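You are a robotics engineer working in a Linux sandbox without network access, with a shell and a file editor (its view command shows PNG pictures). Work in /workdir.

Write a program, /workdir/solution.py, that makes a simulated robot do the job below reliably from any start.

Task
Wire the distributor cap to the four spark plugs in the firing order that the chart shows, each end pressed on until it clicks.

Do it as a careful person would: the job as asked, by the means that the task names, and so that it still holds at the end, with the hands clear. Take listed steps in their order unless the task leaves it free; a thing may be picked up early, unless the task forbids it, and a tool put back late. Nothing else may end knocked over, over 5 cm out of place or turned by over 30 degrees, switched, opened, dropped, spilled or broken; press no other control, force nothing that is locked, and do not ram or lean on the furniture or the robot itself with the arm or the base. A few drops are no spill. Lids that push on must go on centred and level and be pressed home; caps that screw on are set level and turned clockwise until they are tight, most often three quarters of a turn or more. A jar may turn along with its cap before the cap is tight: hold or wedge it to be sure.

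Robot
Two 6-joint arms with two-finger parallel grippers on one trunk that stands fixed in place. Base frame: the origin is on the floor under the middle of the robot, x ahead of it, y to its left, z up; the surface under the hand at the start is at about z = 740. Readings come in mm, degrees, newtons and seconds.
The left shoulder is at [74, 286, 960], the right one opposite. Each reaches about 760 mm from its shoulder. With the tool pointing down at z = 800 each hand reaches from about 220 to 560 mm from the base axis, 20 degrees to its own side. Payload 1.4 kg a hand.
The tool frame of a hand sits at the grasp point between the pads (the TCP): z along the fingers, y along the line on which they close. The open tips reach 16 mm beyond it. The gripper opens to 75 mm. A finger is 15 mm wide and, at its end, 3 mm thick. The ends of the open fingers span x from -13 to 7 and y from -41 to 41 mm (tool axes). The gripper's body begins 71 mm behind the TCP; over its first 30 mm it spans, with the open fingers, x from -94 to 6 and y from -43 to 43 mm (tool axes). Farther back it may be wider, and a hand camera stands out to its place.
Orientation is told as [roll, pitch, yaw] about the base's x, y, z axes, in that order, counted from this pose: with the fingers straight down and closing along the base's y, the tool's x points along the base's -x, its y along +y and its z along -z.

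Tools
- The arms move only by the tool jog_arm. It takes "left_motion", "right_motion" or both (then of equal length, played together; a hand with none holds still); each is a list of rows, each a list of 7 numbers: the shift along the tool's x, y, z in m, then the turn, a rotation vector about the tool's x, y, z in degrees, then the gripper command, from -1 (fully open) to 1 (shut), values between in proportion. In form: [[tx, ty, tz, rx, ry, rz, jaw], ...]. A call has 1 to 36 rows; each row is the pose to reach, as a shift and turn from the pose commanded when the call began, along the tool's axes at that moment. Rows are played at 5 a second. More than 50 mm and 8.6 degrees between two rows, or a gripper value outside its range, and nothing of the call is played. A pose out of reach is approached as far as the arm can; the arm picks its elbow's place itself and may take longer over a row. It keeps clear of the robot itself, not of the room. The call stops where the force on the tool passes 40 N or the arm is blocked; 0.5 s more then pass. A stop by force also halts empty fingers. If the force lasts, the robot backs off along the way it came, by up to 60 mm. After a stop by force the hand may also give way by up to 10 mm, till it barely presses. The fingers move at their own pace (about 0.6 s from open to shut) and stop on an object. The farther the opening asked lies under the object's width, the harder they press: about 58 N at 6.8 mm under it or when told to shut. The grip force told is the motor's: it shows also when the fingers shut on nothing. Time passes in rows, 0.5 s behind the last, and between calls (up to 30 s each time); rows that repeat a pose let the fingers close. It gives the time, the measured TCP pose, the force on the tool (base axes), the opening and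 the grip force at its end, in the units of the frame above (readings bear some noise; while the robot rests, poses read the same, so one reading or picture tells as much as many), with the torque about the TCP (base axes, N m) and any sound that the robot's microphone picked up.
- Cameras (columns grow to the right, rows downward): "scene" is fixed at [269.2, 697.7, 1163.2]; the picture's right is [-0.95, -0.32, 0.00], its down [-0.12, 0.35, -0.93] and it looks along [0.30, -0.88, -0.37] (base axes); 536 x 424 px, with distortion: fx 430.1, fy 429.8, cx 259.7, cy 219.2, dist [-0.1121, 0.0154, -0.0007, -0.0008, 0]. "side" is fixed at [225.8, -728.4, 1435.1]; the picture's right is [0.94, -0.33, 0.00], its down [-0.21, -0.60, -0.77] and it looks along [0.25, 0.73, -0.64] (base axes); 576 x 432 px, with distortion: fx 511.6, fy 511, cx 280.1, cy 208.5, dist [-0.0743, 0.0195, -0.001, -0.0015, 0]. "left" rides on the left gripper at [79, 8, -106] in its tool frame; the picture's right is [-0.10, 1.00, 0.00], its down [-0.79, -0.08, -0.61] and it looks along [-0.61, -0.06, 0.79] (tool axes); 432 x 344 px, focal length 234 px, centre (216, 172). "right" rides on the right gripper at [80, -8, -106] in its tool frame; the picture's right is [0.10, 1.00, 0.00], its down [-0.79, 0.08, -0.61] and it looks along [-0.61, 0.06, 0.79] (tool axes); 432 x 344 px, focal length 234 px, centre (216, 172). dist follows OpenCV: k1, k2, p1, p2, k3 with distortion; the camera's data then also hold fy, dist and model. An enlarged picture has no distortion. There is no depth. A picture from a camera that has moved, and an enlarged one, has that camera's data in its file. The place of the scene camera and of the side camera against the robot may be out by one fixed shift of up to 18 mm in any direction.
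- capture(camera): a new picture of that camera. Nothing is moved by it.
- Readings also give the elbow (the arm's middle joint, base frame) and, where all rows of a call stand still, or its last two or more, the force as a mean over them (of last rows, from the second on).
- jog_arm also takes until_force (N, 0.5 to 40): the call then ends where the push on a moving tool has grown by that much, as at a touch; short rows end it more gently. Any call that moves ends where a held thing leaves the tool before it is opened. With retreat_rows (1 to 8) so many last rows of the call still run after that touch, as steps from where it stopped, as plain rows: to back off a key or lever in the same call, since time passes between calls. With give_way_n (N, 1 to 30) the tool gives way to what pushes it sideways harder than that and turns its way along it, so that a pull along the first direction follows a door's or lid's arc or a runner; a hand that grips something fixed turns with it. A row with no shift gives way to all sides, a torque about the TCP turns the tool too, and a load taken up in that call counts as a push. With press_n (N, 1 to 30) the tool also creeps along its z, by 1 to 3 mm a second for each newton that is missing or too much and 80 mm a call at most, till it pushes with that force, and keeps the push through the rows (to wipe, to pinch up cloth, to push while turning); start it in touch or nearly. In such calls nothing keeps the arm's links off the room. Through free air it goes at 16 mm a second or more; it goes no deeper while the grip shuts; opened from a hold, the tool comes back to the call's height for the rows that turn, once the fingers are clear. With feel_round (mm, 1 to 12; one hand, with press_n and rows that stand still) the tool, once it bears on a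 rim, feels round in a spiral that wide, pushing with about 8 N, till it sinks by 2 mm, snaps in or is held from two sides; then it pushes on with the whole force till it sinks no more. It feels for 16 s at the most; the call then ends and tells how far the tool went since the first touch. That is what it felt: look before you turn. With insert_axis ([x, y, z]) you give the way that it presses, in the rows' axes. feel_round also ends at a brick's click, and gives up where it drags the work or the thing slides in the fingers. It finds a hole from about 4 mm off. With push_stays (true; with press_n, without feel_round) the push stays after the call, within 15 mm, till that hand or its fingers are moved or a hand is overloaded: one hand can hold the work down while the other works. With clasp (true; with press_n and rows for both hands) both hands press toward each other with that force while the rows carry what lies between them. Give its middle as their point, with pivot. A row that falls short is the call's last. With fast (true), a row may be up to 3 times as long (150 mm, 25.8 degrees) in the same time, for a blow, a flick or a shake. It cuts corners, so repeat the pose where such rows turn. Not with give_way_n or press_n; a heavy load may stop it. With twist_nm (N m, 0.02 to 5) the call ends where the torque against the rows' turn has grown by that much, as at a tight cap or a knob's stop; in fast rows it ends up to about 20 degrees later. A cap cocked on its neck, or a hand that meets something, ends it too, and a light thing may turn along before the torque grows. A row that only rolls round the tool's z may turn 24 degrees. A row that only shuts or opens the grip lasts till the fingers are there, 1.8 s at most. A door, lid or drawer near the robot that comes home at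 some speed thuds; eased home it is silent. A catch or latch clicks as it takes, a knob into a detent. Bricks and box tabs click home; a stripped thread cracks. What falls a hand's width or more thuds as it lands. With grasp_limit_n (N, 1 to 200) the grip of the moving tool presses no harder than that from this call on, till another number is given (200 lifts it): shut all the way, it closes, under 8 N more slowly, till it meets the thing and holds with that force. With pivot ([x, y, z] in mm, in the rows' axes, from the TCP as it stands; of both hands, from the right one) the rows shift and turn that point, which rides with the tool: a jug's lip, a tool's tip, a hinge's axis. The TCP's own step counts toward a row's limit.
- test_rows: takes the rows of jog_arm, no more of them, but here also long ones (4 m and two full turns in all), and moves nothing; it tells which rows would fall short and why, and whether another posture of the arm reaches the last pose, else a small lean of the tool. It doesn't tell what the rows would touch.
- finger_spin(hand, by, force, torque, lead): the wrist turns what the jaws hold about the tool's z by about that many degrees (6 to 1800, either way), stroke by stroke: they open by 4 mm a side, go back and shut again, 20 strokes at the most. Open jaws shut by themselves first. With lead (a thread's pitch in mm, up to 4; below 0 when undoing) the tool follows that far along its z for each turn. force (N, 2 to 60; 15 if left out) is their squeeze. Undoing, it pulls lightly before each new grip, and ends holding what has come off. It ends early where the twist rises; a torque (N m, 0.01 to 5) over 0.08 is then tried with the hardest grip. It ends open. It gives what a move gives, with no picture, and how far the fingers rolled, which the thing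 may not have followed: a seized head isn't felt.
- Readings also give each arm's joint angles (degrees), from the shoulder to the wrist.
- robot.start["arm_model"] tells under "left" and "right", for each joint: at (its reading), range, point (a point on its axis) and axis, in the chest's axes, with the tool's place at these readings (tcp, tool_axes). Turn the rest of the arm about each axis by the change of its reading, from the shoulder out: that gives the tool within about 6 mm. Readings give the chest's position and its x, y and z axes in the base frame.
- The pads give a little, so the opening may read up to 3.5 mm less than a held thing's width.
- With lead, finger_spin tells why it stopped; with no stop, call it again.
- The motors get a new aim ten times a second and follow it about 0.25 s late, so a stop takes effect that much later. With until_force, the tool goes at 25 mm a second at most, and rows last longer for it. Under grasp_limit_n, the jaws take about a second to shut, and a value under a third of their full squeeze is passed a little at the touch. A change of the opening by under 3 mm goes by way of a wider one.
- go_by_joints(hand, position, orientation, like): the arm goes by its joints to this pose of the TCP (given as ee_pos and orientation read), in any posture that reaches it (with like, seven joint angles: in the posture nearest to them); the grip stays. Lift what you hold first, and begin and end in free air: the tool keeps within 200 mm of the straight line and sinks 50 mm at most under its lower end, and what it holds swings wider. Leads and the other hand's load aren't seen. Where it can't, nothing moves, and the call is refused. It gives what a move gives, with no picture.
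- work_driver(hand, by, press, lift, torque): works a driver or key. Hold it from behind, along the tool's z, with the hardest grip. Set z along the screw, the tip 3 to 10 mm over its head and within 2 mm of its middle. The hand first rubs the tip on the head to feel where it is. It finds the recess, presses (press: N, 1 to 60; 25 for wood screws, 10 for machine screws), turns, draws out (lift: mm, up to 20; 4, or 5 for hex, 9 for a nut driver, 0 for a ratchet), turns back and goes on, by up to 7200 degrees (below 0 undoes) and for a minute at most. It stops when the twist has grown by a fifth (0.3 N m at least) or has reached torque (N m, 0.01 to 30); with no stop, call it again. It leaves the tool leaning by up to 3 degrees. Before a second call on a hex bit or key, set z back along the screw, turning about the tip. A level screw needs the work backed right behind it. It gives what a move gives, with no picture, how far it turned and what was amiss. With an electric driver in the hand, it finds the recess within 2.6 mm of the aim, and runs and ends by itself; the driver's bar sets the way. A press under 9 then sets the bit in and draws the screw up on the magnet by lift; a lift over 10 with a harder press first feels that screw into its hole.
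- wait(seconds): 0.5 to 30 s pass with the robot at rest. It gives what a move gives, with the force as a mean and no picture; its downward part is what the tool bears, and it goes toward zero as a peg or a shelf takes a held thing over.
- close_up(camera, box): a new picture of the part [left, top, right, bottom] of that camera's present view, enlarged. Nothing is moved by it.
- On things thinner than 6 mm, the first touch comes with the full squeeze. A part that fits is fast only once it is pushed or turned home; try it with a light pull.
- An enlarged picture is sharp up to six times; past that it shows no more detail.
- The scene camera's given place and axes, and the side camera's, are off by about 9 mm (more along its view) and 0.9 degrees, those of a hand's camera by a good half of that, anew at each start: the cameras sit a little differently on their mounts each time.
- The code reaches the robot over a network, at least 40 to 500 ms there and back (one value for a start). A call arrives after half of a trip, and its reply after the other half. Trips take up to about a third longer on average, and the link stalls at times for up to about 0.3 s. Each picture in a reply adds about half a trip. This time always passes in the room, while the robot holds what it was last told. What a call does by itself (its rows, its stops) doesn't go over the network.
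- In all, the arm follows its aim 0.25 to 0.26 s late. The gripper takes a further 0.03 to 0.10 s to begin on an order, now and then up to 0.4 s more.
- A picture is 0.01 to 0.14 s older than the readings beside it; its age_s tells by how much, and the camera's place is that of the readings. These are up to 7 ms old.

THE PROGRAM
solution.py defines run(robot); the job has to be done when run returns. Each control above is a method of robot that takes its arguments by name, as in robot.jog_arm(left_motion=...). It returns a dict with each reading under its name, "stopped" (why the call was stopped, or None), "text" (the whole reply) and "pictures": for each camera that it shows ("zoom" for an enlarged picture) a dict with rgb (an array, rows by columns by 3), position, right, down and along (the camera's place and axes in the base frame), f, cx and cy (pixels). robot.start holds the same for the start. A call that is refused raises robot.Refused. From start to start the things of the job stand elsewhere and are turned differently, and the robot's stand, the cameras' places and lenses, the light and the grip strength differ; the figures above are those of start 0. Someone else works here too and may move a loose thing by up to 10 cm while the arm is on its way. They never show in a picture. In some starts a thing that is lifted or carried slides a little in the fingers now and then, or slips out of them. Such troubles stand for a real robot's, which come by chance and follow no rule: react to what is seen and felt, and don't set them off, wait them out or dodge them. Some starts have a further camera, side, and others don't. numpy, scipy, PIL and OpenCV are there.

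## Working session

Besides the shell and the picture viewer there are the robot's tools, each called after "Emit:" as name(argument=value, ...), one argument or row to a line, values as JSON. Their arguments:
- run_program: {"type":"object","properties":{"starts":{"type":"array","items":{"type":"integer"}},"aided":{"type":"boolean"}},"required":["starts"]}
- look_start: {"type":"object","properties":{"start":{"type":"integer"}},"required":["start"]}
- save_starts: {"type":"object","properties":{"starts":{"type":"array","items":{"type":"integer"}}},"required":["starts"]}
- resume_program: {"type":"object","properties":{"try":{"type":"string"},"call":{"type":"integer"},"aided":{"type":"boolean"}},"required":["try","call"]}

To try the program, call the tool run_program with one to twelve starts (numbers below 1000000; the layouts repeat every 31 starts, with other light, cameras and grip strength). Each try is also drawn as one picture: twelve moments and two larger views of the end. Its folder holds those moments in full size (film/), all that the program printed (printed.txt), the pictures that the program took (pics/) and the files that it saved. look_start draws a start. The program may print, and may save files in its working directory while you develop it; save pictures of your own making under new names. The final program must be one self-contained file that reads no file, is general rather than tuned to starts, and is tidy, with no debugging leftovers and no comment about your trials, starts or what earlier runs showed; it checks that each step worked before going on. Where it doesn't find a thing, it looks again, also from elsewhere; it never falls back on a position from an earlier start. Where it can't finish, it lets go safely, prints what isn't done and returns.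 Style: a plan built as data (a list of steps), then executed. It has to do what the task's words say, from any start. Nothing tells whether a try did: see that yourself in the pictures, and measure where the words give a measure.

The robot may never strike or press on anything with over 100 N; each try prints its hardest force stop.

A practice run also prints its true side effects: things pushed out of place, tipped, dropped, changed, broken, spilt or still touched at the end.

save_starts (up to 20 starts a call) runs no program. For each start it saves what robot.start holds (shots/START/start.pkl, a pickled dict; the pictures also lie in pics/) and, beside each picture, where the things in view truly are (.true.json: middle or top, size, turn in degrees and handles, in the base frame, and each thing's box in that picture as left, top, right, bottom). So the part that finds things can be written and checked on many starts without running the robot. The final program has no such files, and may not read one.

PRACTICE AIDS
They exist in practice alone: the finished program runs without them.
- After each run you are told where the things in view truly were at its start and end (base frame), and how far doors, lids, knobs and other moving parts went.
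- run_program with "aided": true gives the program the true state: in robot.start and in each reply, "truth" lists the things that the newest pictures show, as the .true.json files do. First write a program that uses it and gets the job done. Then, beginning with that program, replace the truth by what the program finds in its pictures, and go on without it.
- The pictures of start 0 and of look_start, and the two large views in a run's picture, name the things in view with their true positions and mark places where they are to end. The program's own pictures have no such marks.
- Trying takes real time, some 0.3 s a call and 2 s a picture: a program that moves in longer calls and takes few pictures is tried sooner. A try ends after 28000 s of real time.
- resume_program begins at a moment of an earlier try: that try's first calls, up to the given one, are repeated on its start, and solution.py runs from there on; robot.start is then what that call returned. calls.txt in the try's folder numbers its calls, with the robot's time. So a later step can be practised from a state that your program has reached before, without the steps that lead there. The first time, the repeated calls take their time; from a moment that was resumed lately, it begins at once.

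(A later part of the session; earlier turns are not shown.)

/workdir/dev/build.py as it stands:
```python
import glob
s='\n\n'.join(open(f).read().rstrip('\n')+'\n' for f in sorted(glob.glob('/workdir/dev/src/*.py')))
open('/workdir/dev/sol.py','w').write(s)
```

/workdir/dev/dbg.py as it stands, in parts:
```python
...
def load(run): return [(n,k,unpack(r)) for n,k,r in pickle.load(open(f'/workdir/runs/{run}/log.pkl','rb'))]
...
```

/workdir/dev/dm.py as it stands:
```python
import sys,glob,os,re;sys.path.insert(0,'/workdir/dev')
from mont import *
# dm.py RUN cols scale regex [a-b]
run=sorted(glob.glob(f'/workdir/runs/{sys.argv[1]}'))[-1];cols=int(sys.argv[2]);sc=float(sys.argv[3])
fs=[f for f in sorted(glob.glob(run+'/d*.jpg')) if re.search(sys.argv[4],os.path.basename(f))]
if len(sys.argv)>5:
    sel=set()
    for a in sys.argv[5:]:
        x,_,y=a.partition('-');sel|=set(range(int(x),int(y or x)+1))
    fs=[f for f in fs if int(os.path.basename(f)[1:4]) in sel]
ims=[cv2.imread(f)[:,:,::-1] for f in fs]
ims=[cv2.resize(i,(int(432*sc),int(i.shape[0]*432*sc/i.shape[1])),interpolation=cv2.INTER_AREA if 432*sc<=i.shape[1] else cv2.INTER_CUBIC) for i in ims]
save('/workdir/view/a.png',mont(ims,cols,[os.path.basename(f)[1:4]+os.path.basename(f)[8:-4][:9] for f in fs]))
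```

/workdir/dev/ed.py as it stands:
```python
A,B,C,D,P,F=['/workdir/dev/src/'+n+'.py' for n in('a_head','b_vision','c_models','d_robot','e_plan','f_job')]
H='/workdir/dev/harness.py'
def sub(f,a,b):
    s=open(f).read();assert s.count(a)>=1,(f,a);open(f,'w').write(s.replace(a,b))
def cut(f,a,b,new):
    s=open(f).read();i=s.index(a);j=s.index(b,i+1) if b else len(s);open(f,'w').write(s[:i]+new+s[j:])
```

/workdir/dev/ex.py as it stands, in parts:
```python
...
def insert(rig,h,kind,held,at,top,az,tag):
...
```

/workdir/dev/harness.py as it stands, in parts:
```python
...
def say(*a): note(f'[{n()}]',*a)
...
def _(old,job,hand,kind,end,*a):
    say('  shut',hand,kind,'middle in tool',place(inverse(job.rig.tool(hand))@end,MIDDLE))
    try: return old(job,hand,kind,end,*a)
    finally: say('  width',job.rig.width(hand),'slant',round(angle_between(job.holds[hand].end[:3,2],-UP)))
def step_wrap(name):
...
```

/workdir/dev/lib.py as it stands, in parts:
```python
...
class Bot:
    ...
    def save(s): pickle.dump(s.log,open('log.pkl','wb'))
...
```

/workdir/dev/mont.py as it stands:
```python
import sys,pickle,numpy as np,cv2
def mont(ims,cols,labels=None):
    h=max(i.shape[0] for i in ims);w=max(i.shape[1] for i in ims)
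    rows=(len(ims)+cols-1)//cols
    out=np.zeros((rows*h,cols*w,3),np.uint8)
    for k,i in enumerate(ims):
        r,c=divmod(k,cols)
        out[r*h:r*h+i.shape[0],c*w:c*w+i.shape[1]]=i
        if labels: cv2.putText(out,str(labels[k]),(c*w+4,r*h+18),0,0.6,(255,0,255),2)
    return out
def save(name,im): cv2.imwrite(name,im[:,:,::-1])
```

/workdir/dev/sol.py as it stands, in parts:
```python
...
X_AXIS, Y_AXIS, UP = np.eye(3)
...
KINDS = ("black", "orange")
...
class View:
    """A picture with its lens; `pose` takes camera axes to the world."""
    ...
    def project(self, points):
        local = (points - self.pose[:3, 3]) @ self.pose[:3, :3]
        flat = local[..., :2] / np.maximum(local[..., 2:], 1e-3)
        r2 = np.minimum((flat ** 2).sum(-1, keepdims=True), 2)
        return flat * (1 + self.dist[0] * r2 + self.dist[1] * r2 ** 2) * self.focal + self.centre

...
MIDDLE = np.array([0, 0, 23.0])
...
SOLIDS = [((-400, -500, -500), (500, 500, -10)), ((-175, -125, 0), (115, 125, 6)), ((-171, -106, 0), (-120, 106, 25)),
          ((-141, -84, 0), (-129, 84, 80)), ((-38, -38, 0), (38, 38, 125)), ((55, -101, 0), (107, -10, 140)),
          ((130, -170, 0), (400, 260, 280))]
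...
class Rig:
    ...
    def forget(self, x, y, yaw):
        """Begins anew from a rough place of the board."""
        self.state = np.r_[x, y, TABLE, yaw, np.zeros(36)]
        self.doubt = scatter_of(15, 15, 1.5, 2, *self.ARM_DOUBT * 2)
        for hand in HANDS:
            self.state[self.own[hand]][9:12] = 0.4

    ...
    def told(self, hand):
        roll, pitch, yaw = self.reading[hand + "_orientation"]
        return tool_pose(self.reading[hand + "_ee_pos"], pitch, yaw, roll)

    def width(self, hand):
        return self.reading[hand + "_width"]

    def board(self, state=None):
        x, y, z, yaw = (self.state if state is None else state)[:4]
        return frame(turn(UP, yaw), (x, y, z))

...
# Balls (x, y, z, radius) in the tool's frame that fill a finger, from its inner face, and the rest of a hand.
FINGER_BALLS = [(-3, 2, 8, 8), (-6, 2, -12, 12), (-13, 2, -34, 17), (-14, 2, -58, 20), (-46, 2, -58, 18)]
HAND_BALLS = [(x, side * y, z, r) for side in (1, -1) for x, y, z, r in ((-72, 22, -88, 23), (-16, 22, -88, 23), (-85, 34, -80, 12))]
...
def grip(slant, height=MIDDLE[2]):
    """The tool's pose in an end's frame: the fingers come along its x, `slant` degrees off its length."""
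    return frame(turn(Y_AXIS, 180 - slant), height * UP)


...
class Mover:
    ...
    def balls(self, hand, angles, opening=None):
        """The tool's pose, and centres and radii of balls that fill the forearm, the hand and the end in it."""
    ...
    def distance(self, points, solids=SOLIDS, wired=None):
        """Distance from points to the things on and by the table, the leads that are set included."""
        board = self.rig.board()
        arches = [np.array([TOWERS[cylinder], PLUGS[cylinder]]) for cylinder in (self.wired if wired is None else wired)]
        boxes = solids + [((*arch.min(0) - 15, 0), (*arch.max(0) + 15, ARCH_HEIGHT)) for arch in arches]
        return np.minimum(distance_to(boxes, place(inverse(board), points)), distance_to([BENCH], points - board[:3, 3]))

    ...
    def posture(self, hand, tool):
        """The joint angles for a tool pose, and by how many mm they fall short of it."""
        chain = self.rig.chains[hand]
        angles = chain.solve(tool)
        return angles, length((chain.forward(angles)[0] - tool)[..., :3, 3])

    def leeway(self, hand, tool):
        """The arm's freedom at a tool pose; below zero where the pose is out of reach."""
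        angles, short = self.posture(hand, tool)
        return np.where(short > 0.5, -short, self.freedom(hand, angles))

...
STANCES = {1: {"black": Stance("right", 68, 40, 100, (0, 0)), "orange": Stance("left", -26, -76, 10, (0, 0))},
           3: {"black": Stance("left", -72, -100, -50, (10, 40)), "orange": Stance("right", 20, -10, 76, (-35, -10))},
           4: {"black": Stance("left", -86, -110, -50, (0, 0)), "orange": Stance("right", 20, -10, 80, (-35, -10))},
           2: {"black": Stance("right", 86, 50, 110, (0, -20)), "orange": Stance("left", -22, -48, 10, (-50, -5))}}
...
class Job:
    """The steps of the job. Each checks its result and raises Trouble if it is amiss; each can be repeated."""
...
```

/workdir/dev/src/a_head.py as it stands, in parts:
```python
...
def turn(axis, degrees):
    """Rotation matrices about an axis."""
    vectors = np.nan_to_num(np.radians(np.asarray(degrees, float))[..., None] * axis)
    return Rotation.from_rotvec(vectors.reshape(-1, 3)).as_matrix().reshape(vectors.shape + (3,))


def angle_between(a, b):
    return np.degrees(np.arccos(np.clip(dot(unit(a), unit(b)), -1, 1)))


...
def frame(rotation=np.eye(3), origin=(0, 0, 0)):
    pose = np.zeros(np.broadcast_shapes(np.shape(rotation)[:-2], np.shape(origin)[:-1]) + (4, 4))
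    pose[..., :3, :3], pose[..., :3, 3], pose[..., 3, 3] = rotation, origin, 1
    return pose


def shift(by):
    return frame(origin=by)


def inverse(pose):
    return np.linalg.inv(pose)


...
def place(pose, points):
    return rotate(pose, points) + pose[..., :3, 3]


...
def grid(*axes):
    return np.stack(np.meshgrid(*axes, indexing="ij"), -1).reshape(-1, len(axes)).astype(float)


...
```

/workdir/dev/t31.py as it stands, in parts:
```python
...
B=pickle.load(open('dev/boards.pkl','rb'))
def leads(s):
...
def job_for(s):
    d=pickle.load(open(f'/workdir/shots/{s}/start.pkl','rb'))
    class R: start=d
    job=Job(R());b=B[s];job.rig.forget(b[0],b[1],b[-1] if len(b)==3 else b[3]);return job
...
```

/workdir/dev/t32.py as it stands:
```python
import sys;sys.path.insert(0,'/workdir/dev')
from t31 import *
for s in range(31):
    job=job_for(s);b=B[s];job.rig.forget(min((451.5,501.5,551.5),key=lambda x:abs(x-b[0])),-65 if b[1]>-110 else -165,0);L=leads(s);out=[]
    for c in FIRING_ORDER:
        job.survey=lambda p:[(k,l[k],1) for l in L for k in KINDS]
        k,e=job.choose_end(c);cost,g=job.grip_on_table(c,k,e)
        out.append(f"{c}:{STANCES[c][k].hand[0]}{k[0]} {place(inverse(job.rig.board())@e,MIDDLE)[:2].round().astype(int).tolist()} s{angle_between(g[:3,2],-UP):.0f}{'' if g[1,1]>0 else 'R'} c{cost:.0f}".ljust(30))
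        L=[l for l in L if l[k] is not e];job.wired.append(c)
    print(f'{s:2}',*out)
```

```bash
cd /workdir && python3 dev/dm.py 024_start53 4 0.8 board 7-18 55 114 144 149 176 201
```

```text
(no output)
```

View /workdir/view/a.png

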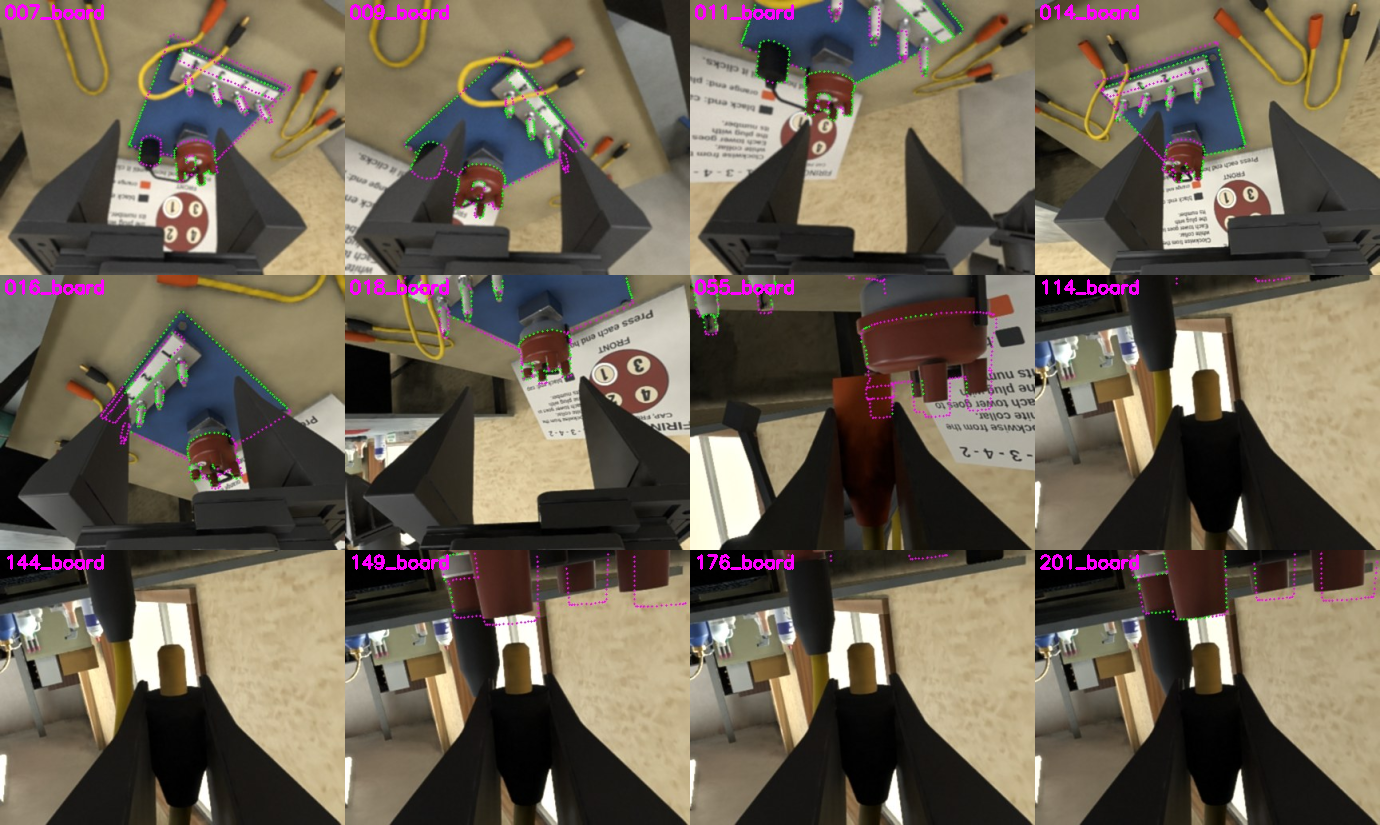

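```bash
cd /workdir && grep -nE "sight|rough|board \[|TROUBLE|held|tip|== (line|press|enter|carry)" runs/024_start30/notes.txt | sed -E 's/ +/ /g' | cut -c1-150 | head -75; echo; sed -n '/== pick_up (3/,$p' runs/024_start60/notes.txt | grep -v ends | cut -c1-200 | head -30
```

```text
2:[2] rough [555. -70. 0.] 1.12
3:[3] sight left Fingers True 0.96 [ 2. 3.1 -2.3 -0. 0.1 -0.3]
4:[4] sight right Fingers True 0.92 [-1.9 2.6 6.2 -0.3 -0.2 0.4]
5:[7] sight right Shape True 0.42 [-4.9 -2.6 -2.3 0.1 3.1 -1.2]
6:[9] sight right Shape True 0.62 [ 1.9 3.3 0.1 -0.7 -0.8 -0.8]
7:[11] sight right Shape True 0.81 [ 2.5 5.5 4.4 -0.2 -1.6 -1.3]
8:[14] sight left Shape True 0.47 [ 5. -6.9 -7.1 1.3 1.1 -2.2]
9:[16] sight left Shape True 0.39 [ 1.3 0.1 1.9 -0.3 0.4 -0.2]
10:[18] sight left Shape True 0.4 [-0.7 -2.4 -0.9 0.5 -0.3 -0.2]
11:[19] board [545.5 -63.9 739.5 0.5]
56:[62] == carry (1,) t 98.5
58:[66] == line_up (1, 'black') t 107.4
59:[68] sight right Shape True 0.75 [-0.4 -0.8 -1.7 0.3 -0.4 -0.3]
61:[68] held [-1.4 0.3 -1.3] slant 75 tip [ 2.7 0. 33.1] true ([530.0, -87.0, 928.0], 1) bearing 68
62:[68] == line_up (1, 'orange') t 107.4
63:[70] sight left Shape True 0.37 [-2. -3.7 6.9 0.5 -0.1 0.1]
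65:[70] held [ 0.5 -0.1 -0.8] slant 72 tip [-6. 1.1 30.1] true ([403.0, 20.0, 873.0], 3) bearing -26
66:[70] == enter (1, 'black') t 107.4
67:[73] sight right Shape True 0.7 [ 1.7 0.8 -0.1 0.3 -0.6 -0.3]
69:[73] held [-1.4 0.3 -1.3] slant 75 tip [-0.7 -2.8 6.5] true ([531.0, -91.0, 901.0], 1) bearing 68
70:[73] tip [-0.7 -2.8 6.5]
71:[74] tip [-1.5 -0.6 -0.8]
72:[79] sight right Shape True 0.7 [ 1.6 0.4 1.3 0.1 -0.3 -0.1]
74:[79] held [-1.4 0.3 -1.2] slant 75 tip [-1.3 -0.5 5.1] true ([529.0, -91.0, 900.0], 0) bearing 68
75:[79] tip [-1.3 -0.5 5.1]
76:[80] tip [ 0.2 -0.1 -3.5]
77:[80] == enter (1, 'orange') t 122.5
78:[84] sight left Shape True 0.33 [-1.3 -0.8 3.1 -0.2 0.3 -0. ]
80:[84] held [ 0.5 -0.1 -0.9] slant 72 tip [-1.3 -0.5 3.2] true ([408.0, 16.0, 848.0], 1) bearing -26
81:[84] tip [-1.3 -0.5 3.2]
82:[85] tip [ 1. -0.5 -2.3]
83:[88] sight left Shape True 0.35 [-0.4 -1.2 1.7 -0.1 0.4 -0.2]
85:[88] held [ 0.4 -0.1 -0.7] slant 72 tip [-0.3 -1.4 3.8] true ([409.0, 15.0, 848.0], 2) bearing -26
86:[88] tip [-0.3 -1.4 3.8]
87:[89] tip [-0.7 -0.5 -1.6]
88:[92] sight left Shape True 0.33 [ 0.5 -1.1 1.3 -0.1 0.4 -0.2]
90:[92] held [ 0.2 -0.1 -0.3] slant 71 tip [ 1.6 -1. 5.8] true ([410.0, 14.0, 850.0], 2) bearing -26
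91:[92] tip [ 1.6 -1. 5.8]
92:[93] tip [ 2.4 -0. -1.4]
93:[97] sight left Shape True 0.38 [-0.6 -1.7 1.2 -0.1 0.1 -0.6]
95:[97] held [ 0.4 -0.1 -0. ] slant 68 tip [-0.8 2. 8. ] true ([409.0, 19.0, 852.0], 2) bearing -26
96:[97] tip [-0.8 2. 8. ]
97:[98] tip [-23.1 4.9 -31.9]
98:[103] sight left Shape True 0.37 [ 0.6 -0.2 2.7 0.1 0.5 -0.2]
100:[103] held [ 0. -0.1 0.5] slant 69 tip [-1.6 -2.2 -1.2] true ([408.0, 14.0, 843.0], 7) bearing -26
101:[103] tip [-1.6 -2.2 -1.2]
102:[108] sight left Shape True 0.35 [-1.1 -0.9 0.9 -0.1 0.1 -0.5]
104:[108] held [-0.1 -0.1 0.4] slant 69 tip [-5. 2.7 7.5] true ([406.0, 20.0, 851.0], 4) bearing -26
105:[108] tip [-5. 2.7 7.5]
106:[109] tip [-22. 5.4 -28. ]
107:[109] TROUBLE enter (1, 'orange') the orange end did not find its post
111:[116] == carry (1,) t 171.3
112:[120] == line_up (1, 'black') t 177.4
113:[122] sight right Shape True 0.81 [ 1. -0.2 0.4 0.1 -0.1 0.1]
115:[122] held [-1.3 0.3 -1.4] slant 75 tip [-0.9 0.9 27.3] true ([527.0, -90.0, 922.0], 0) bearing 68
116:[122] == line_up (1, 'orange') t 177.4
117:[124] sight left Shape True 0.46 [-0.7 -0.7 1.5 0.5 0. -0.3]
119:[124] held [-0. -0.1 -0.1] slant 74 tip [-3.1 -0.5 29. ] true ([408.0, 16.0, 871.0], 7) bearing -26
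120:[124] == enter (1, 'black') t 177.4
121:[127] sight right Shape True 0.7 [ 0.8 -0.1 -0.8 0.1 -0.3 -0. ]
123:[127] held [-1.3 0.3 -1.4] slant 75 tip [ 0.5 -0.6 5.8] true ([529.0, -89.0, 900.0], 1) bearing 68
124:[127] tip [ 0.5 -0.6 5.8]
125:[128] tip [ 1.2 -0. -4.3]
126:[128] == enter (1, 'orange') t 185.2
127:[131] sight left Shape True 0.38 [ 0. -1.4 0.1 0. -0. -0.4]
129:[131] held [ 0.1 -0.1 -0.3] slant 75 tip [-1.3 -0.8 5.5] true ([410.0, 15.0, 849.0], 3) bearing -26
130:[131] tip [-1.3 -0.8 5.5]
131:[132] tip [ 2.1 0.8 -0.8]
132:[135] sight left Shape True 0.35 [-0.1 -1.1 0.2 0.1 0. -0.4]
134:[135] held [ 0.3 -0.1 -0.3] slant 74 tip [ 1. -0. 4.4] true ([411.0, 15.0, 848.0], 2) bearing -26
135:[135] tip [ 1. -0. 4.4]
136:[136] tip [-0.2 0.3 -0.7]
137:[140] sight left Shape True 0.35 [-0.3 -0.5 0. -0. 0.1 -0.1]
139:[140] held [-0. -0.1 0.1] slant 73 tip [4.5 0.3 5.1] true ([414.0, 15.0, 849.0], 2) bearing -26
140:[140] tip [4.5 0.3 5.1]

[92] == pick_up (3,) t 121.8
[92]   minimise [ 3. -4. -2. -1.  1.  1. -0. -2. -1.  0. -1.  2.] cost 1.06 -> 0.01 1.1s
[98]   chose right orange [-227.  -128.6    6.7] heading -1 cost 9.9
[100]   room [22.5 25. ]
[102]   locate look_closely 0.99 step [0.3 0.5 0.8 0.1 2.2 0. ] at [ 261.6 -292.1  752.1] axis [1.0, 0.01, -0.04]
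[103]   !! stopped in row 2 (right hand): the force on the tool passed its limit at 40 N (the readings are from after the stop); the commanded pose is now the measured one | heard None | w 33.5 47.4
[103] TROUBLE pick_up (3,) stopped in row 2 (right hand): the force on the tool passed its limit at 40 N (the readings are from after the stop); the commanded pose is now the measured one
[103] == recover () t 136.6
[104] == pick_up (3,) t 138.9
[110]   chose right orange [-226.9 -128.1    6.2] heading 0 cost 10.9
[112]   room [22.5 25. ]
[114]   locate look_closely 0.97 step [0.1 0.8 0.3 0.1 1.7 0. ] at [ 261.1 -292.1  752.1] axis [1.0, 0.01, -0.05]
[118]   shut right orange middle in tool [-3.6 -0.8 16. ]
[119]   !! stopped in row 2 (right hand): the force on the tool passed its limit at 40 N (the readings are from after the stop); the commanded pose is now the measured one | heard None | w 33.5 15.6
Traceback (most recent call last):
  File "/workdir/dev/harness.py", line 103, in _
    try: return old(job,hand,kind,end,*a)
                ~~~^^^^^^^^^^^^^^^^^^^^^^
  File "/workdir/dev/sol.py", line 1240, in shut_on
    self.rig.set_jaws({hand: 0})
    ~~~~~~~~~~~~~~~~~^^^^^^^^^^^
  File "/workdir/dev/sol.py", line 779, in set_jaws
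    self.play({hand: np.array([self.tool(hand)] * 2) for hand in openings})
    ~~~~~~~~~^^^^^^^^^^^^^^^^^^^^^^^^^^^^^^^^^^^^^^^^^^^^^^^^^^^^^^^^^^^^^^
  File "/workdir/dev/sol.py", line 750, in play
    raise Trouble(reply["stopped"] or short[2])
sol.Trouble: stopped in row 2 (right hand): the force on the tool passed its limit at 40 N (the readings are from after the stop); the commanded pose is now the measured one

During handling of the above exception, another exception occurred:
```

```bash
cd /workdir && python3 - <<'E'
import sys;sys.path.insert(0,'dev')
from dbg import *
L=load('024_start60')
for k in (99,101,103,104,115,116,117,118,119):
    n,a,r=L[k]
    if n=='jog_arm':print(k,r['right_ee_pos'],r['right_orientation'],r['right_force'],r['right_torque'],r['right_width'])
E
grep -E "sight|board \[|rough" runs/024_start60/notes.txt | head -14; ls runs/024_start60/film; cat dev/raw.py
```

```text
99 [274.3, -293.7, 852.2] [0.0, 25.5, 3.9] [-0.1, -0.3, 1.1] [-0.02, 0.0, 0.01] 74.5
101 [276.4, -293.5, 789.9] [-1.6, -2.0, 4.8] [1.4, -0.6, 0.4] [0.04, 0.01, -0.02] 47.4
103 [276.7, -293.1, 770.9] [-1.4, -1.4, 5.0] [-0.2, -0.4, 0.6] [0.0, 0.01, -0.04] 47.4
104 [275.2, -293.6, 967.9] [-1.4, -1.0, 5.0] [-0.6, 0.3, -0.1] [0.03, -0.02, -0.02] 47.4
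115 [276.1, -292.5, 770.8] [-1.3, -0.9, 4.9] [-3.4, -1.6, 8.0] [0.48, -0.83, 0.0] 47.3
116 [275.4, -292.5, 770.9] [-1.1, -0.1, 5.0] [-5.3, -2.2, 14.5] [0.9, -1.41, -0.06] 47.3
117 [275.7, -292.5, 770.4] [-1.1, -0.2, 5.1] [-6.6, -4.9, 19.8] [1.17, -1.98, -0.07] 47.1
118 [273.8, -291.7, 766.1] [-0.2, 0.4, 5.2] [-13.8, -8.8, 32.7] [2.01, -3.42, -0.08] 46.8
119 [275.3, -281.0, 770.2] [2.8, 0.5, 6.9] [2.4, 0.4, 4.2] [-0.01, 0.11, -0.01] 15.6
[2]   rough [ 490. -155.    0.] 1.01
[3]   sight left Fingers True 0.95 [ 1.3 -1.   3.7  0.4 -0.  -0.4]
[4]   sight right Fingers True 0.96 [ 1.9  2.4 -2.3 -0.3 -0.2  0. ]
[7]   sight right Shape True 0.81 [-12.8   5.4   2.9  -2.4  -0.2  -4. ]
[9]   sight right Shape True 0.7 [-0.5 -2.   0.1 -0.1 -0.   0. ]
[11]   sight right Shape True 0.84 [ 0.6  0.2 -2.7  0.3 -0.5 -0.1]
[14]   sight left Shape True 0.75 [ 4.7 16.6  9.8  1.  -0.4  0.1]
[16]   sight left Shape True 0.67 [ 0.6  1.9 -0.3 -0.1  0.   0.1]
[18]   sight left Shape True 0.7 [-1.1 -1.7 -4.   0.2  0.2 -0.3]
[19]   board [ 494.5 -173.   740.7   -1.5]
[72]   sight right Shape True 0.83 [ 0.9 -0.2 -4.4 -0.1 -0.  -0.5]
[74]   sight left Shape True 0.61 [-0.5 -0.2 -3.1  0.2  0.6  0. ]
[78]   sight right Shape True 0.75 [ 1.2  1.  -2.  -0.2  0.  -0.1]
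[82]   sight left Shape True 0.54 [-0.8  0.1  0.7  0.1  0.3 -0.1]
00_0s.png
01_7s.png
02_23s.png
03_34s.png
04_47s.png
05_58s.png
06_78s.png
07_92s.png
08_104s.png
09_117s.png
10_144s.png
11_155s.png
import sys;sys.path.insert(0,'/workdir/dev')
from dbg import *
import glob
# raw.py cols scale RUN:k,k ...
ims=[];lab=[]
for a in sys.argv[3:]:
    run,ks=a.split(':');run=sorted(glob.glob('/workdir/runs/'+run))[-1].split('/')[-1];L=pickle.load(open(f'/workdir/runs/{run}/log.pkl','rb'))
    for k in ks.split(','):
        x,_,y=k.partition('-')
        for j in range(int(x),int(y or x)+1):
            if L[j][0]=='jog_arm':continue
            for nm,p in unpack(L[j][2]).get('pictures',{}).items():
                sc=float(sys.argv[2]);im=p['rgb'];ims.append(cv2.resize(im,(int(432*sc),int(344*sc)),interpolation=cv2.INTER_CUBIC if sc>1 else cv2.INTER_AREA));lab.append(f'{run.split("start")[1]}:{j} {nm}')
save('/workdir/view/a.png',mont(ims,int(sys.argv[1]),lab))
```

View /workdir/runs/024_start60/film.png

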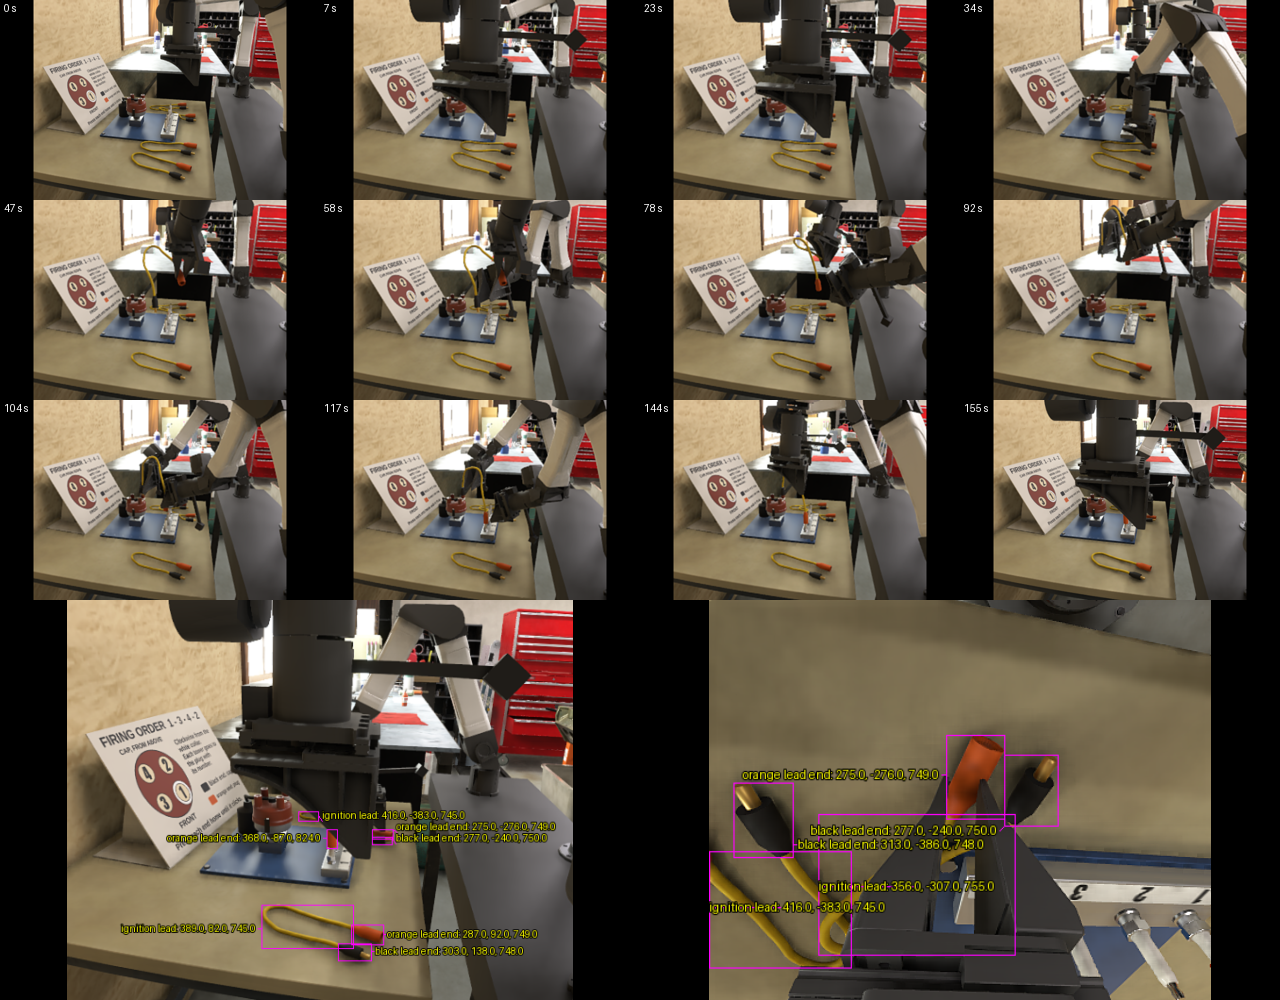

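```bash
cd /workdir && cat > dev/t33.py <<'E'
import sys;sys.path.insert(0,'/workdir/dev')
from dbg import *
ims=[]
for s,cam,h in ((0,'scene','left'),(3,'scene','left'),(0,'side','right')):
    d=pickle.load(open(f'/workdir/shots/{s}/start.pkl','rb'))
    class R: start=d
    job=Job(R());rig=job.rig;rig.forget(500,-65,0)
    v=View(d['pictures'][cam]);T=rig.told(h);c=v.project(place(T,(-30,0,-60)));sc=5
    x0,y0=int(c[0]-65),int(max(c[1]-55,0));im=cv2.resize(d['pictures'][cam]['rgb'][y0:y0+120,x0:x0+130],None,fx=sc,fy=sc,interpolation=cv2.INTER_CUBIC)
    im=(255*(im/255)**.55).astype(np.uint8)
    side=1 if h=='left' else -1
    for x in range(-100,11,10):
        for z in range(-100,21,10):
            u=(v.project(place(T,(x,side*45,z)))-(x0,y0)+.5)*sc
            cv2.circle(im,tuple(u.astype(int).tolist()),2,(255,0,0) if x==0 or z==0 else (255,255,0) if x==-50 or z==-50 else (0,255,0),-1)
    ims.append(im)
save('view/a.png',mont(ims,3))
E
python3 dev/t33.py
```

```text
(no output)
```

View /workdir/view/a.png

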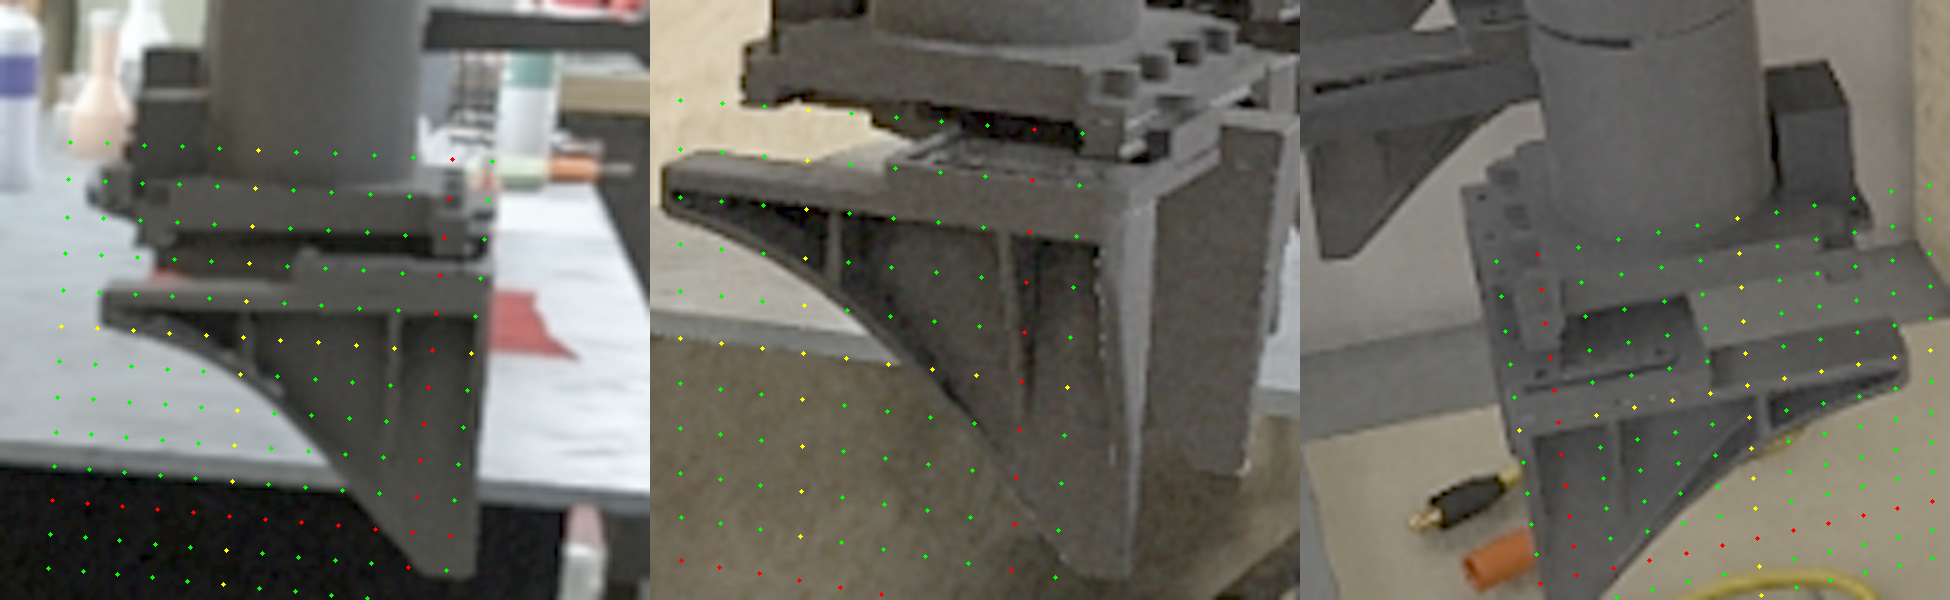

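```bash
cd /workdir && export OMP_NUM_THREADS=1 && python3 - <<'E'
import sys;sys.path.insert(0,'dev')
from ed import *
sub(P,"FINGER_BALLS = [(-3, 2, 8, 8), (-6, 2, -12, 12), (-13, 2, -34, 17), (-14, 2, -58, 20), (-46, 2, -58, 18)]",
"FINGER_BALLS = [(-3, 2, 8, 8), (-6, 2, -12, 12), (-13, 2, -34, 17), (-14, 2, -58, 20), (-46, 2, -58, 18), (-68, 10, -62, 13), (-84, 10, -64, 11)]")
sub(H,"    finally: say('  width',job.rig.width(hand),'slant',round(angle_between(job.holds[hand].end[:3,2],-UP)))","    finally: say('  width',job.rig.width(hand),'slant',hand in job.holds and round(angle_between(job.holds[hand].end[:3,2],-UP)))")
E
python3 dev/build.py; python3 dev/t32.py | grep -E "c[0-9][0-9]|c[6-9]"
cat > dev/t34.py <<'E'
import sys;sys.path.insert(0,'/workdir/dev')
from t31 import *
G=grid((62,70,78,84,90,97,105,112,120),(0,180),(-30,-15,0,15,30),(18,23,32))
grips=np.array([shift((-5.5,0,h))@frame(turn(X_AXIS,-y))@grip(s,0)@frame(turn(UP,sp)) for s,sp,y,h in G])
for s,i in ((22,2),(29,2),(23,1),(30,1),(30,2),(8,1),(12,2),(13,1),(24,1),(25,2),(28,2),(17,2),(16,2)):
    job=job_for(s);b=B[s];job.rig.forget(min((451.5,501.5,551.5),key=lambda x:abs(x-b[0])),-65 if b[1]>-110 else -165,0);L=leads(s)
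    for c in (1,3):
      for k in KINDS:
        hand=STANCES[c][k].hand;end=L[i][k]
        tools = shift(np.array([0, 30, 60])[:, None, None] * UP) @ end @ grips
        _, centres, radii = job.mover.balls(hand, job.mover.posture(hand, tools)[0], 45)
        gaps = (job.mover.distance(centres, SOLIDS[2:],[1] if c==3 else []) - radii).min((0, -1));lee=job.mover.leeway(hand, tools).min(0)
        m=np.minimum(gaps,lee+3);o=f'{s} c{c} {hand[0]}{k[0]} {place(inverse(job.rig.board())@end,MIDDLE)[:2].round()}'
        if m.max()<0:continue
        for sel in ((G[:,2]==0)&(G[:,3]==23),G[:,2]==0,abs(G[:,2])<=15,G[:,2]<99):
            j=np.where(sel,m,-999).argmax();o+=f' | {G[j].astype(int).tolist()} {m[j]:.0f}'
        print(o)
E
python3 dev/t34.py
```

```text
 8 1:lo [-232, 102] s97 c6        3:ro [-188, -235] s62 c0       4:ro [-92, -217] s78 c2        2:lo [-174, 286] s70 c1       
12 1:rb [-76, -276] s78 c2        3:ro [-226, -109] s97 c6       4:lb [-236, 160] s62 c0        2:lo [-218, 240] s62 c0       
15 1:rb [-172, -275] s93 c6       3:ro [-242, -151] s78 c4       4:lb [-176, 320] s62 c0        2:lo [-69, 180] s62 c0        
17 1:rb [-172, -260] s62 c0       3:ro [-212, -139] s97 c6       4:lb [-170, 309] s62 c0        2:lo [-48, 186] s90 c5        
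22 1:lo [-152, 272] s62 c0        3:ro [-226, -80] s90 c25       4:ro [-180, -299] s62 c0       2:lo [-202, 150] s62 c0       
25 1:lo [-234, 163] s78 c2        3:ro [-216, -139] s97 c6       4:ro [-113, -265] s62 c0       2:lo [-97, 293] s70 c1        
29 1:lo [-214, 257] s62 c0        3:ro [-224, -127] s62 c14      4:lb [-224, 180] s70 c1        2:rb [-188, -221] s62 c0      
30 1:lo [-240, 59] s97 c6         3:ro [-260, -70] s84 c4        4:ro [-176, -281] s62 c0       2:lo [-132, 274] s70 c1       
22 c1 rb [-222.  -33.] | [97, 180, 0, 23] -1 | [105, 180, 0, 32] -1 | [90, 180, -15, 32] 10 | [84, 180, -30, 32] 14
22 c1 lo [-226.  -80.] | [90, 180, 0, 23] 3 | [90, 180, 0, 32] 4 | [84, 180, 15, 32] 14 | [84, 180, 15, 32] 14
22 c3 lb [-222.  -33.] | [97, 180, 0, 23] -6 | [105, 180, 0, 32] -1 | [105, 180, 0, 32] -1 | [120, 0, -30, 32] 0
22 c3 ro [-226.  -80.] | [97, 0, 0, 23] -6 | [97, 0, 0, 32] -3 | [90, 180, -15, 32] 4 | [78, 180, -30, 32] 12
29 c1 rb [-228.  -79.] | [97, 0, 0, 23] -6 | [90, 0, 0, 18] -2 | [97, 0, 15, 23] -1 | [105, 0, 30, 32] 8
29 c3 ro [-224. -127.] | [90, 0, 0, 23] -3 | [97, 0, 0, 32] 0 | [78, 0, -15, 18] 17 | [84, 0, -30, 18] 23
23 c1 rb [-214.  139.] | [90, 0, 0, 23] 8 | [90, 0, 0, 18] 9 | [90, 0, 15, 18] 20 | [90, 0, 30, 18] 21
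23 c1 lo [-216.   91.] | [97, 180, 0, 23] 6 | [105, 180, 0, 32] 7 | [90, 180, 15, 32] 18 | [70, 180, 30, 18] 25
23 c3 lb [-214.  139.] | [97, 180, 0, 23] 2 | [105, 180, 0, 32] 3 | [90, 0, 15, 18] 16 | [78, 180, 30, 23] 22
23 c3 ro [-216.   91.] | [105, 180, 0, 23] -1 | [105, 180, 0, 23] -1 | [105, 180, 0, 23] -1 | [112, 180, -30, 32] 0
30 c1 rb [-256.  105.] | [97, 0, 0, 23] 23 | [90, 0, 0, 18] 25 | [97, 0, 15, 32] 39 | [105, 0, 30, 23] 46
30 c1 lo [-240.   59.] | [97, 180, 0, 23] 22 | [105, 180, 0, 32] 23 | [97, 180, 15, 32] 35 | [78, 180, 30, 18] 43
30 c3 lb [-256.  105.] | [90, 180, 0, 23] 17 | [97, 180, 0, 32] 18 | [84, 0, 15, 18] 29 | [78, 180, 30, 32] 40
30 c3 ro [-240.   59.] | [112, 0, 0, 23] 16 | [120, 0, 0, 32] 20 | [120, 0, 15, 23] 26 | [120, 0, 30, 18] 32
30 c1 rb [-244.  -25.] | [105, 0, 0, 23] 17 | [105, 0, 0, 32] 18 | [112, 0, -15, 32] 29 | [97, 180, -30, 32] 38
30 c1 lo [-260.  -70.] | [97, 0, 0, 23] 17 | [97, 0, 0, 23] 17 | [105, 0, -15, 32] 28 | [112, 0, -30, 32] 42
30 c3 lb [-244.  -25.] | [112, 0, 0, 23] 14 | [105, 0, 0, 18] 16 | [112, 0, -15, 18] 25 | [120, 0, -30, 18] 37
30 c3 ro [-260.  -70.] | [90, 0, 0, 23] 19 | [90, 0, 0, 18] 21 | [90, 0, -15, 18] 26 | [90, 0, -30, 18] 40
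8 c1 rb [-230.  150.] | [105, 0, 0, 23] 28 | [105, 0, 0, 23] 28 | [97, 0, 15, 18] 39 | [97, 0, 30, 18] 41
8 c1 lo [-232.  102.] | [105, 0, 0, 23] 23 | [112, 0, 0, 32] 26 | [112, 0, -15, 32] 33 | [112, 0, -30, 18] 34
8 c3 lb [-230.  150.] | [112, 0, 0, 23] 20 | [120, 0, 0, 32] 21 | [120, 0, -15, 32] 29 | [120, 0, -30, 32] 44
8 c3 ro [-232.  102.] | [112, 0, 0, 23] 16 | [120, 0, 0, 32] 17 | [120, 0, -15, 32] 21 | [112, 180, -30, 23] 25
12 c1 rb [-244.  -65.] | [105, 0, 0, 23] 25 | [112, 0, 0, 32] 25 | [112, 0, 15, 23] 33 | [112, 0, 30, 23] 39
12 c1 lo [-226. -109.] | [105, 180, 0, 23] -5 | [105, 180, 0, 32] -5 | [112, 180, -15, 18] 19 | [120, 0, -30, 32] 25
12 c3 lb [-244.  -65.] | [105, 0, 0, 23] 18 | [105, 180, 0, 32] 22 | [105, 180, 0, 32] 22 | [105, 180, 0, 32] 22
12 c3 ro [-226. -109.] | [112, 0, 0, 23] 33 | [112, 0, 0, 23] 33 | [112, 0, 0, 23] 33 | [112, 0, 0, 23] 33
13 c1 rb [-198.  167.] | [84, 180, 0, 23] 29 | [90, 180, 0, 32] 30 | [90, 180, 0, 32] 30 | [90, 180, 0, 32] 30
13 c1 lo [-220.  124.] | [97, 0, 0, 23] 12 | [97, 0, 0, 23] 12 | [112, 0, -15, 32] 18 | [112, 0, -30, 18] 29
13 c3 lb [-198.  167.] | [112, 0, 0, 23] 14 | [120, 0, 0, 32] 16 | [120, 0, -15, 23] 27 | [112, 0, -30, 18] 38
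13 c3 ro [-220.  124.] | [97, 0, 0, 23] 2 | [105, 0, 0, 32] 2 | [84, 180, 15, 18] 7 | [105, 180, -30, 32] 10
24 c1 rb [-222.  166.] | [105, 0, 0, 23] 32 | [112, 0, 0, 32] 35 | [105, 0, 15, 32] 37 | [105, 0, 30, 23] 39
24 c1 lo [-234.  114.] | [105, 0, 0, 23] 32 | [105, 0, 0, 23] 32 | [112, 0, -15, 23] 37 | [120, 0, -30, 18] 42
24 c3 lb [-222.  166.] | [112, 0, 0, 23] 29 | [120, 0, 0, 32] 33 | [112, 0, -15, 18] 42 | [112, 0, -30, 18] 46
24 c3 ro [-234.  114.] | [105, 180, 0, 23] 20 | [112, 180, 0, 32] 26 | [112, 180, -15, 32] 26 | [105, 180, -30, 23] 28
25 c1 rb [-238.  -97.] | [90, 0, 0, 23] -3 | [90, 0, 0, 18] 2 | [105, 0, 15, 32] 11 | [105, 0, 30, 23] 24
25 c3 ro [-216. -139.] | [97, 0, 0, 23] 13 | [105, 0, 0, 32] 16 | [105, 0, 15, 32] 25 | [112, 0, 30, 23] 26
28 c1 rb [-244.  -90.] | [105, 0, 0, 23] 26 | [112, 0, 0, 32] 26 | [112, 0, 15, 23] 34 | [112, 0, 30, 23] 36
28 c1 lo [-225. -134.] | [120, 0, 0, 23] -29 | [105, 180, 0, 32] -29 | [120, 180, -15, 32] 9 | [120, 0, -30, 32] 11
28 c3 lb [-244.  -90.] | [97, 180, 0, 23] 14 | [105, 180, 0, 32] 14 | [112, 180, -15, 32] 19 | [112, 180, -15, 32] 19
28 c3 ro [-225. -134.] | [112, 0, 0, 23] 34 | [112, 0, 0, 32] 35 | [112, 0, 15, 32] 37 | [112, 0, 15, 32] 37
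17 c1 rb [-236.  -97.] | [112, 0, 0, 23] 31 | [112, 0, 0, 23] 31 | [112, 0, 15, 18] 34 | [112, 0, 30, 18] 36
17 c1 lo [-212. -139.] | [84, 180, 0, 23] -44 | [90, 180, 0, 32] -44 | [120, 180, -15, 32] -12 | [120, 180, -30, 23] 9
17 c3 lb [-236.  -97.] | [90, 180, 0, 23] 2 | [105, 0, 0, 18] 2 | [112, 180, -15, 32] 25 | [112, 180, -15, 32] 25
17 c3 ro [-212. -139.] | [112, 0, 0, 23] 36 | [112, 0, 0, 23] 36 | [112, 0, 15, 23] 38 | [112, 0, 15, 23] 38
16 c1 rb [-218.  -75.] | [90, 180, 0, 23] 1 | [97, 180, 0, 32] 3 | [90, 180, -15, 32] 12 | [70, 180, -30, 18] 20
16 c1 lo [-230. -121.] | [84, 180, 0, 23] -5 | [97, 180, 0, 32] -4 | [90, 180, 15, 32] 8 | [112, 0, -30, 32] 16
16 c3 lb [-218.  -75.] | [97, 0, 0, 23] -3 | [105, 0, 0, 32] 4 | [112, 0, -15, 32] 9 | [112, 0, -30, 23] 17
16 c3 ro [-230. -121.] | [84, 0, 0, 23] 14 | [78, 0, 0, 32] 15 | [78, 0, -15, 18] 23 | [84, 0, -30, 18] 25
```

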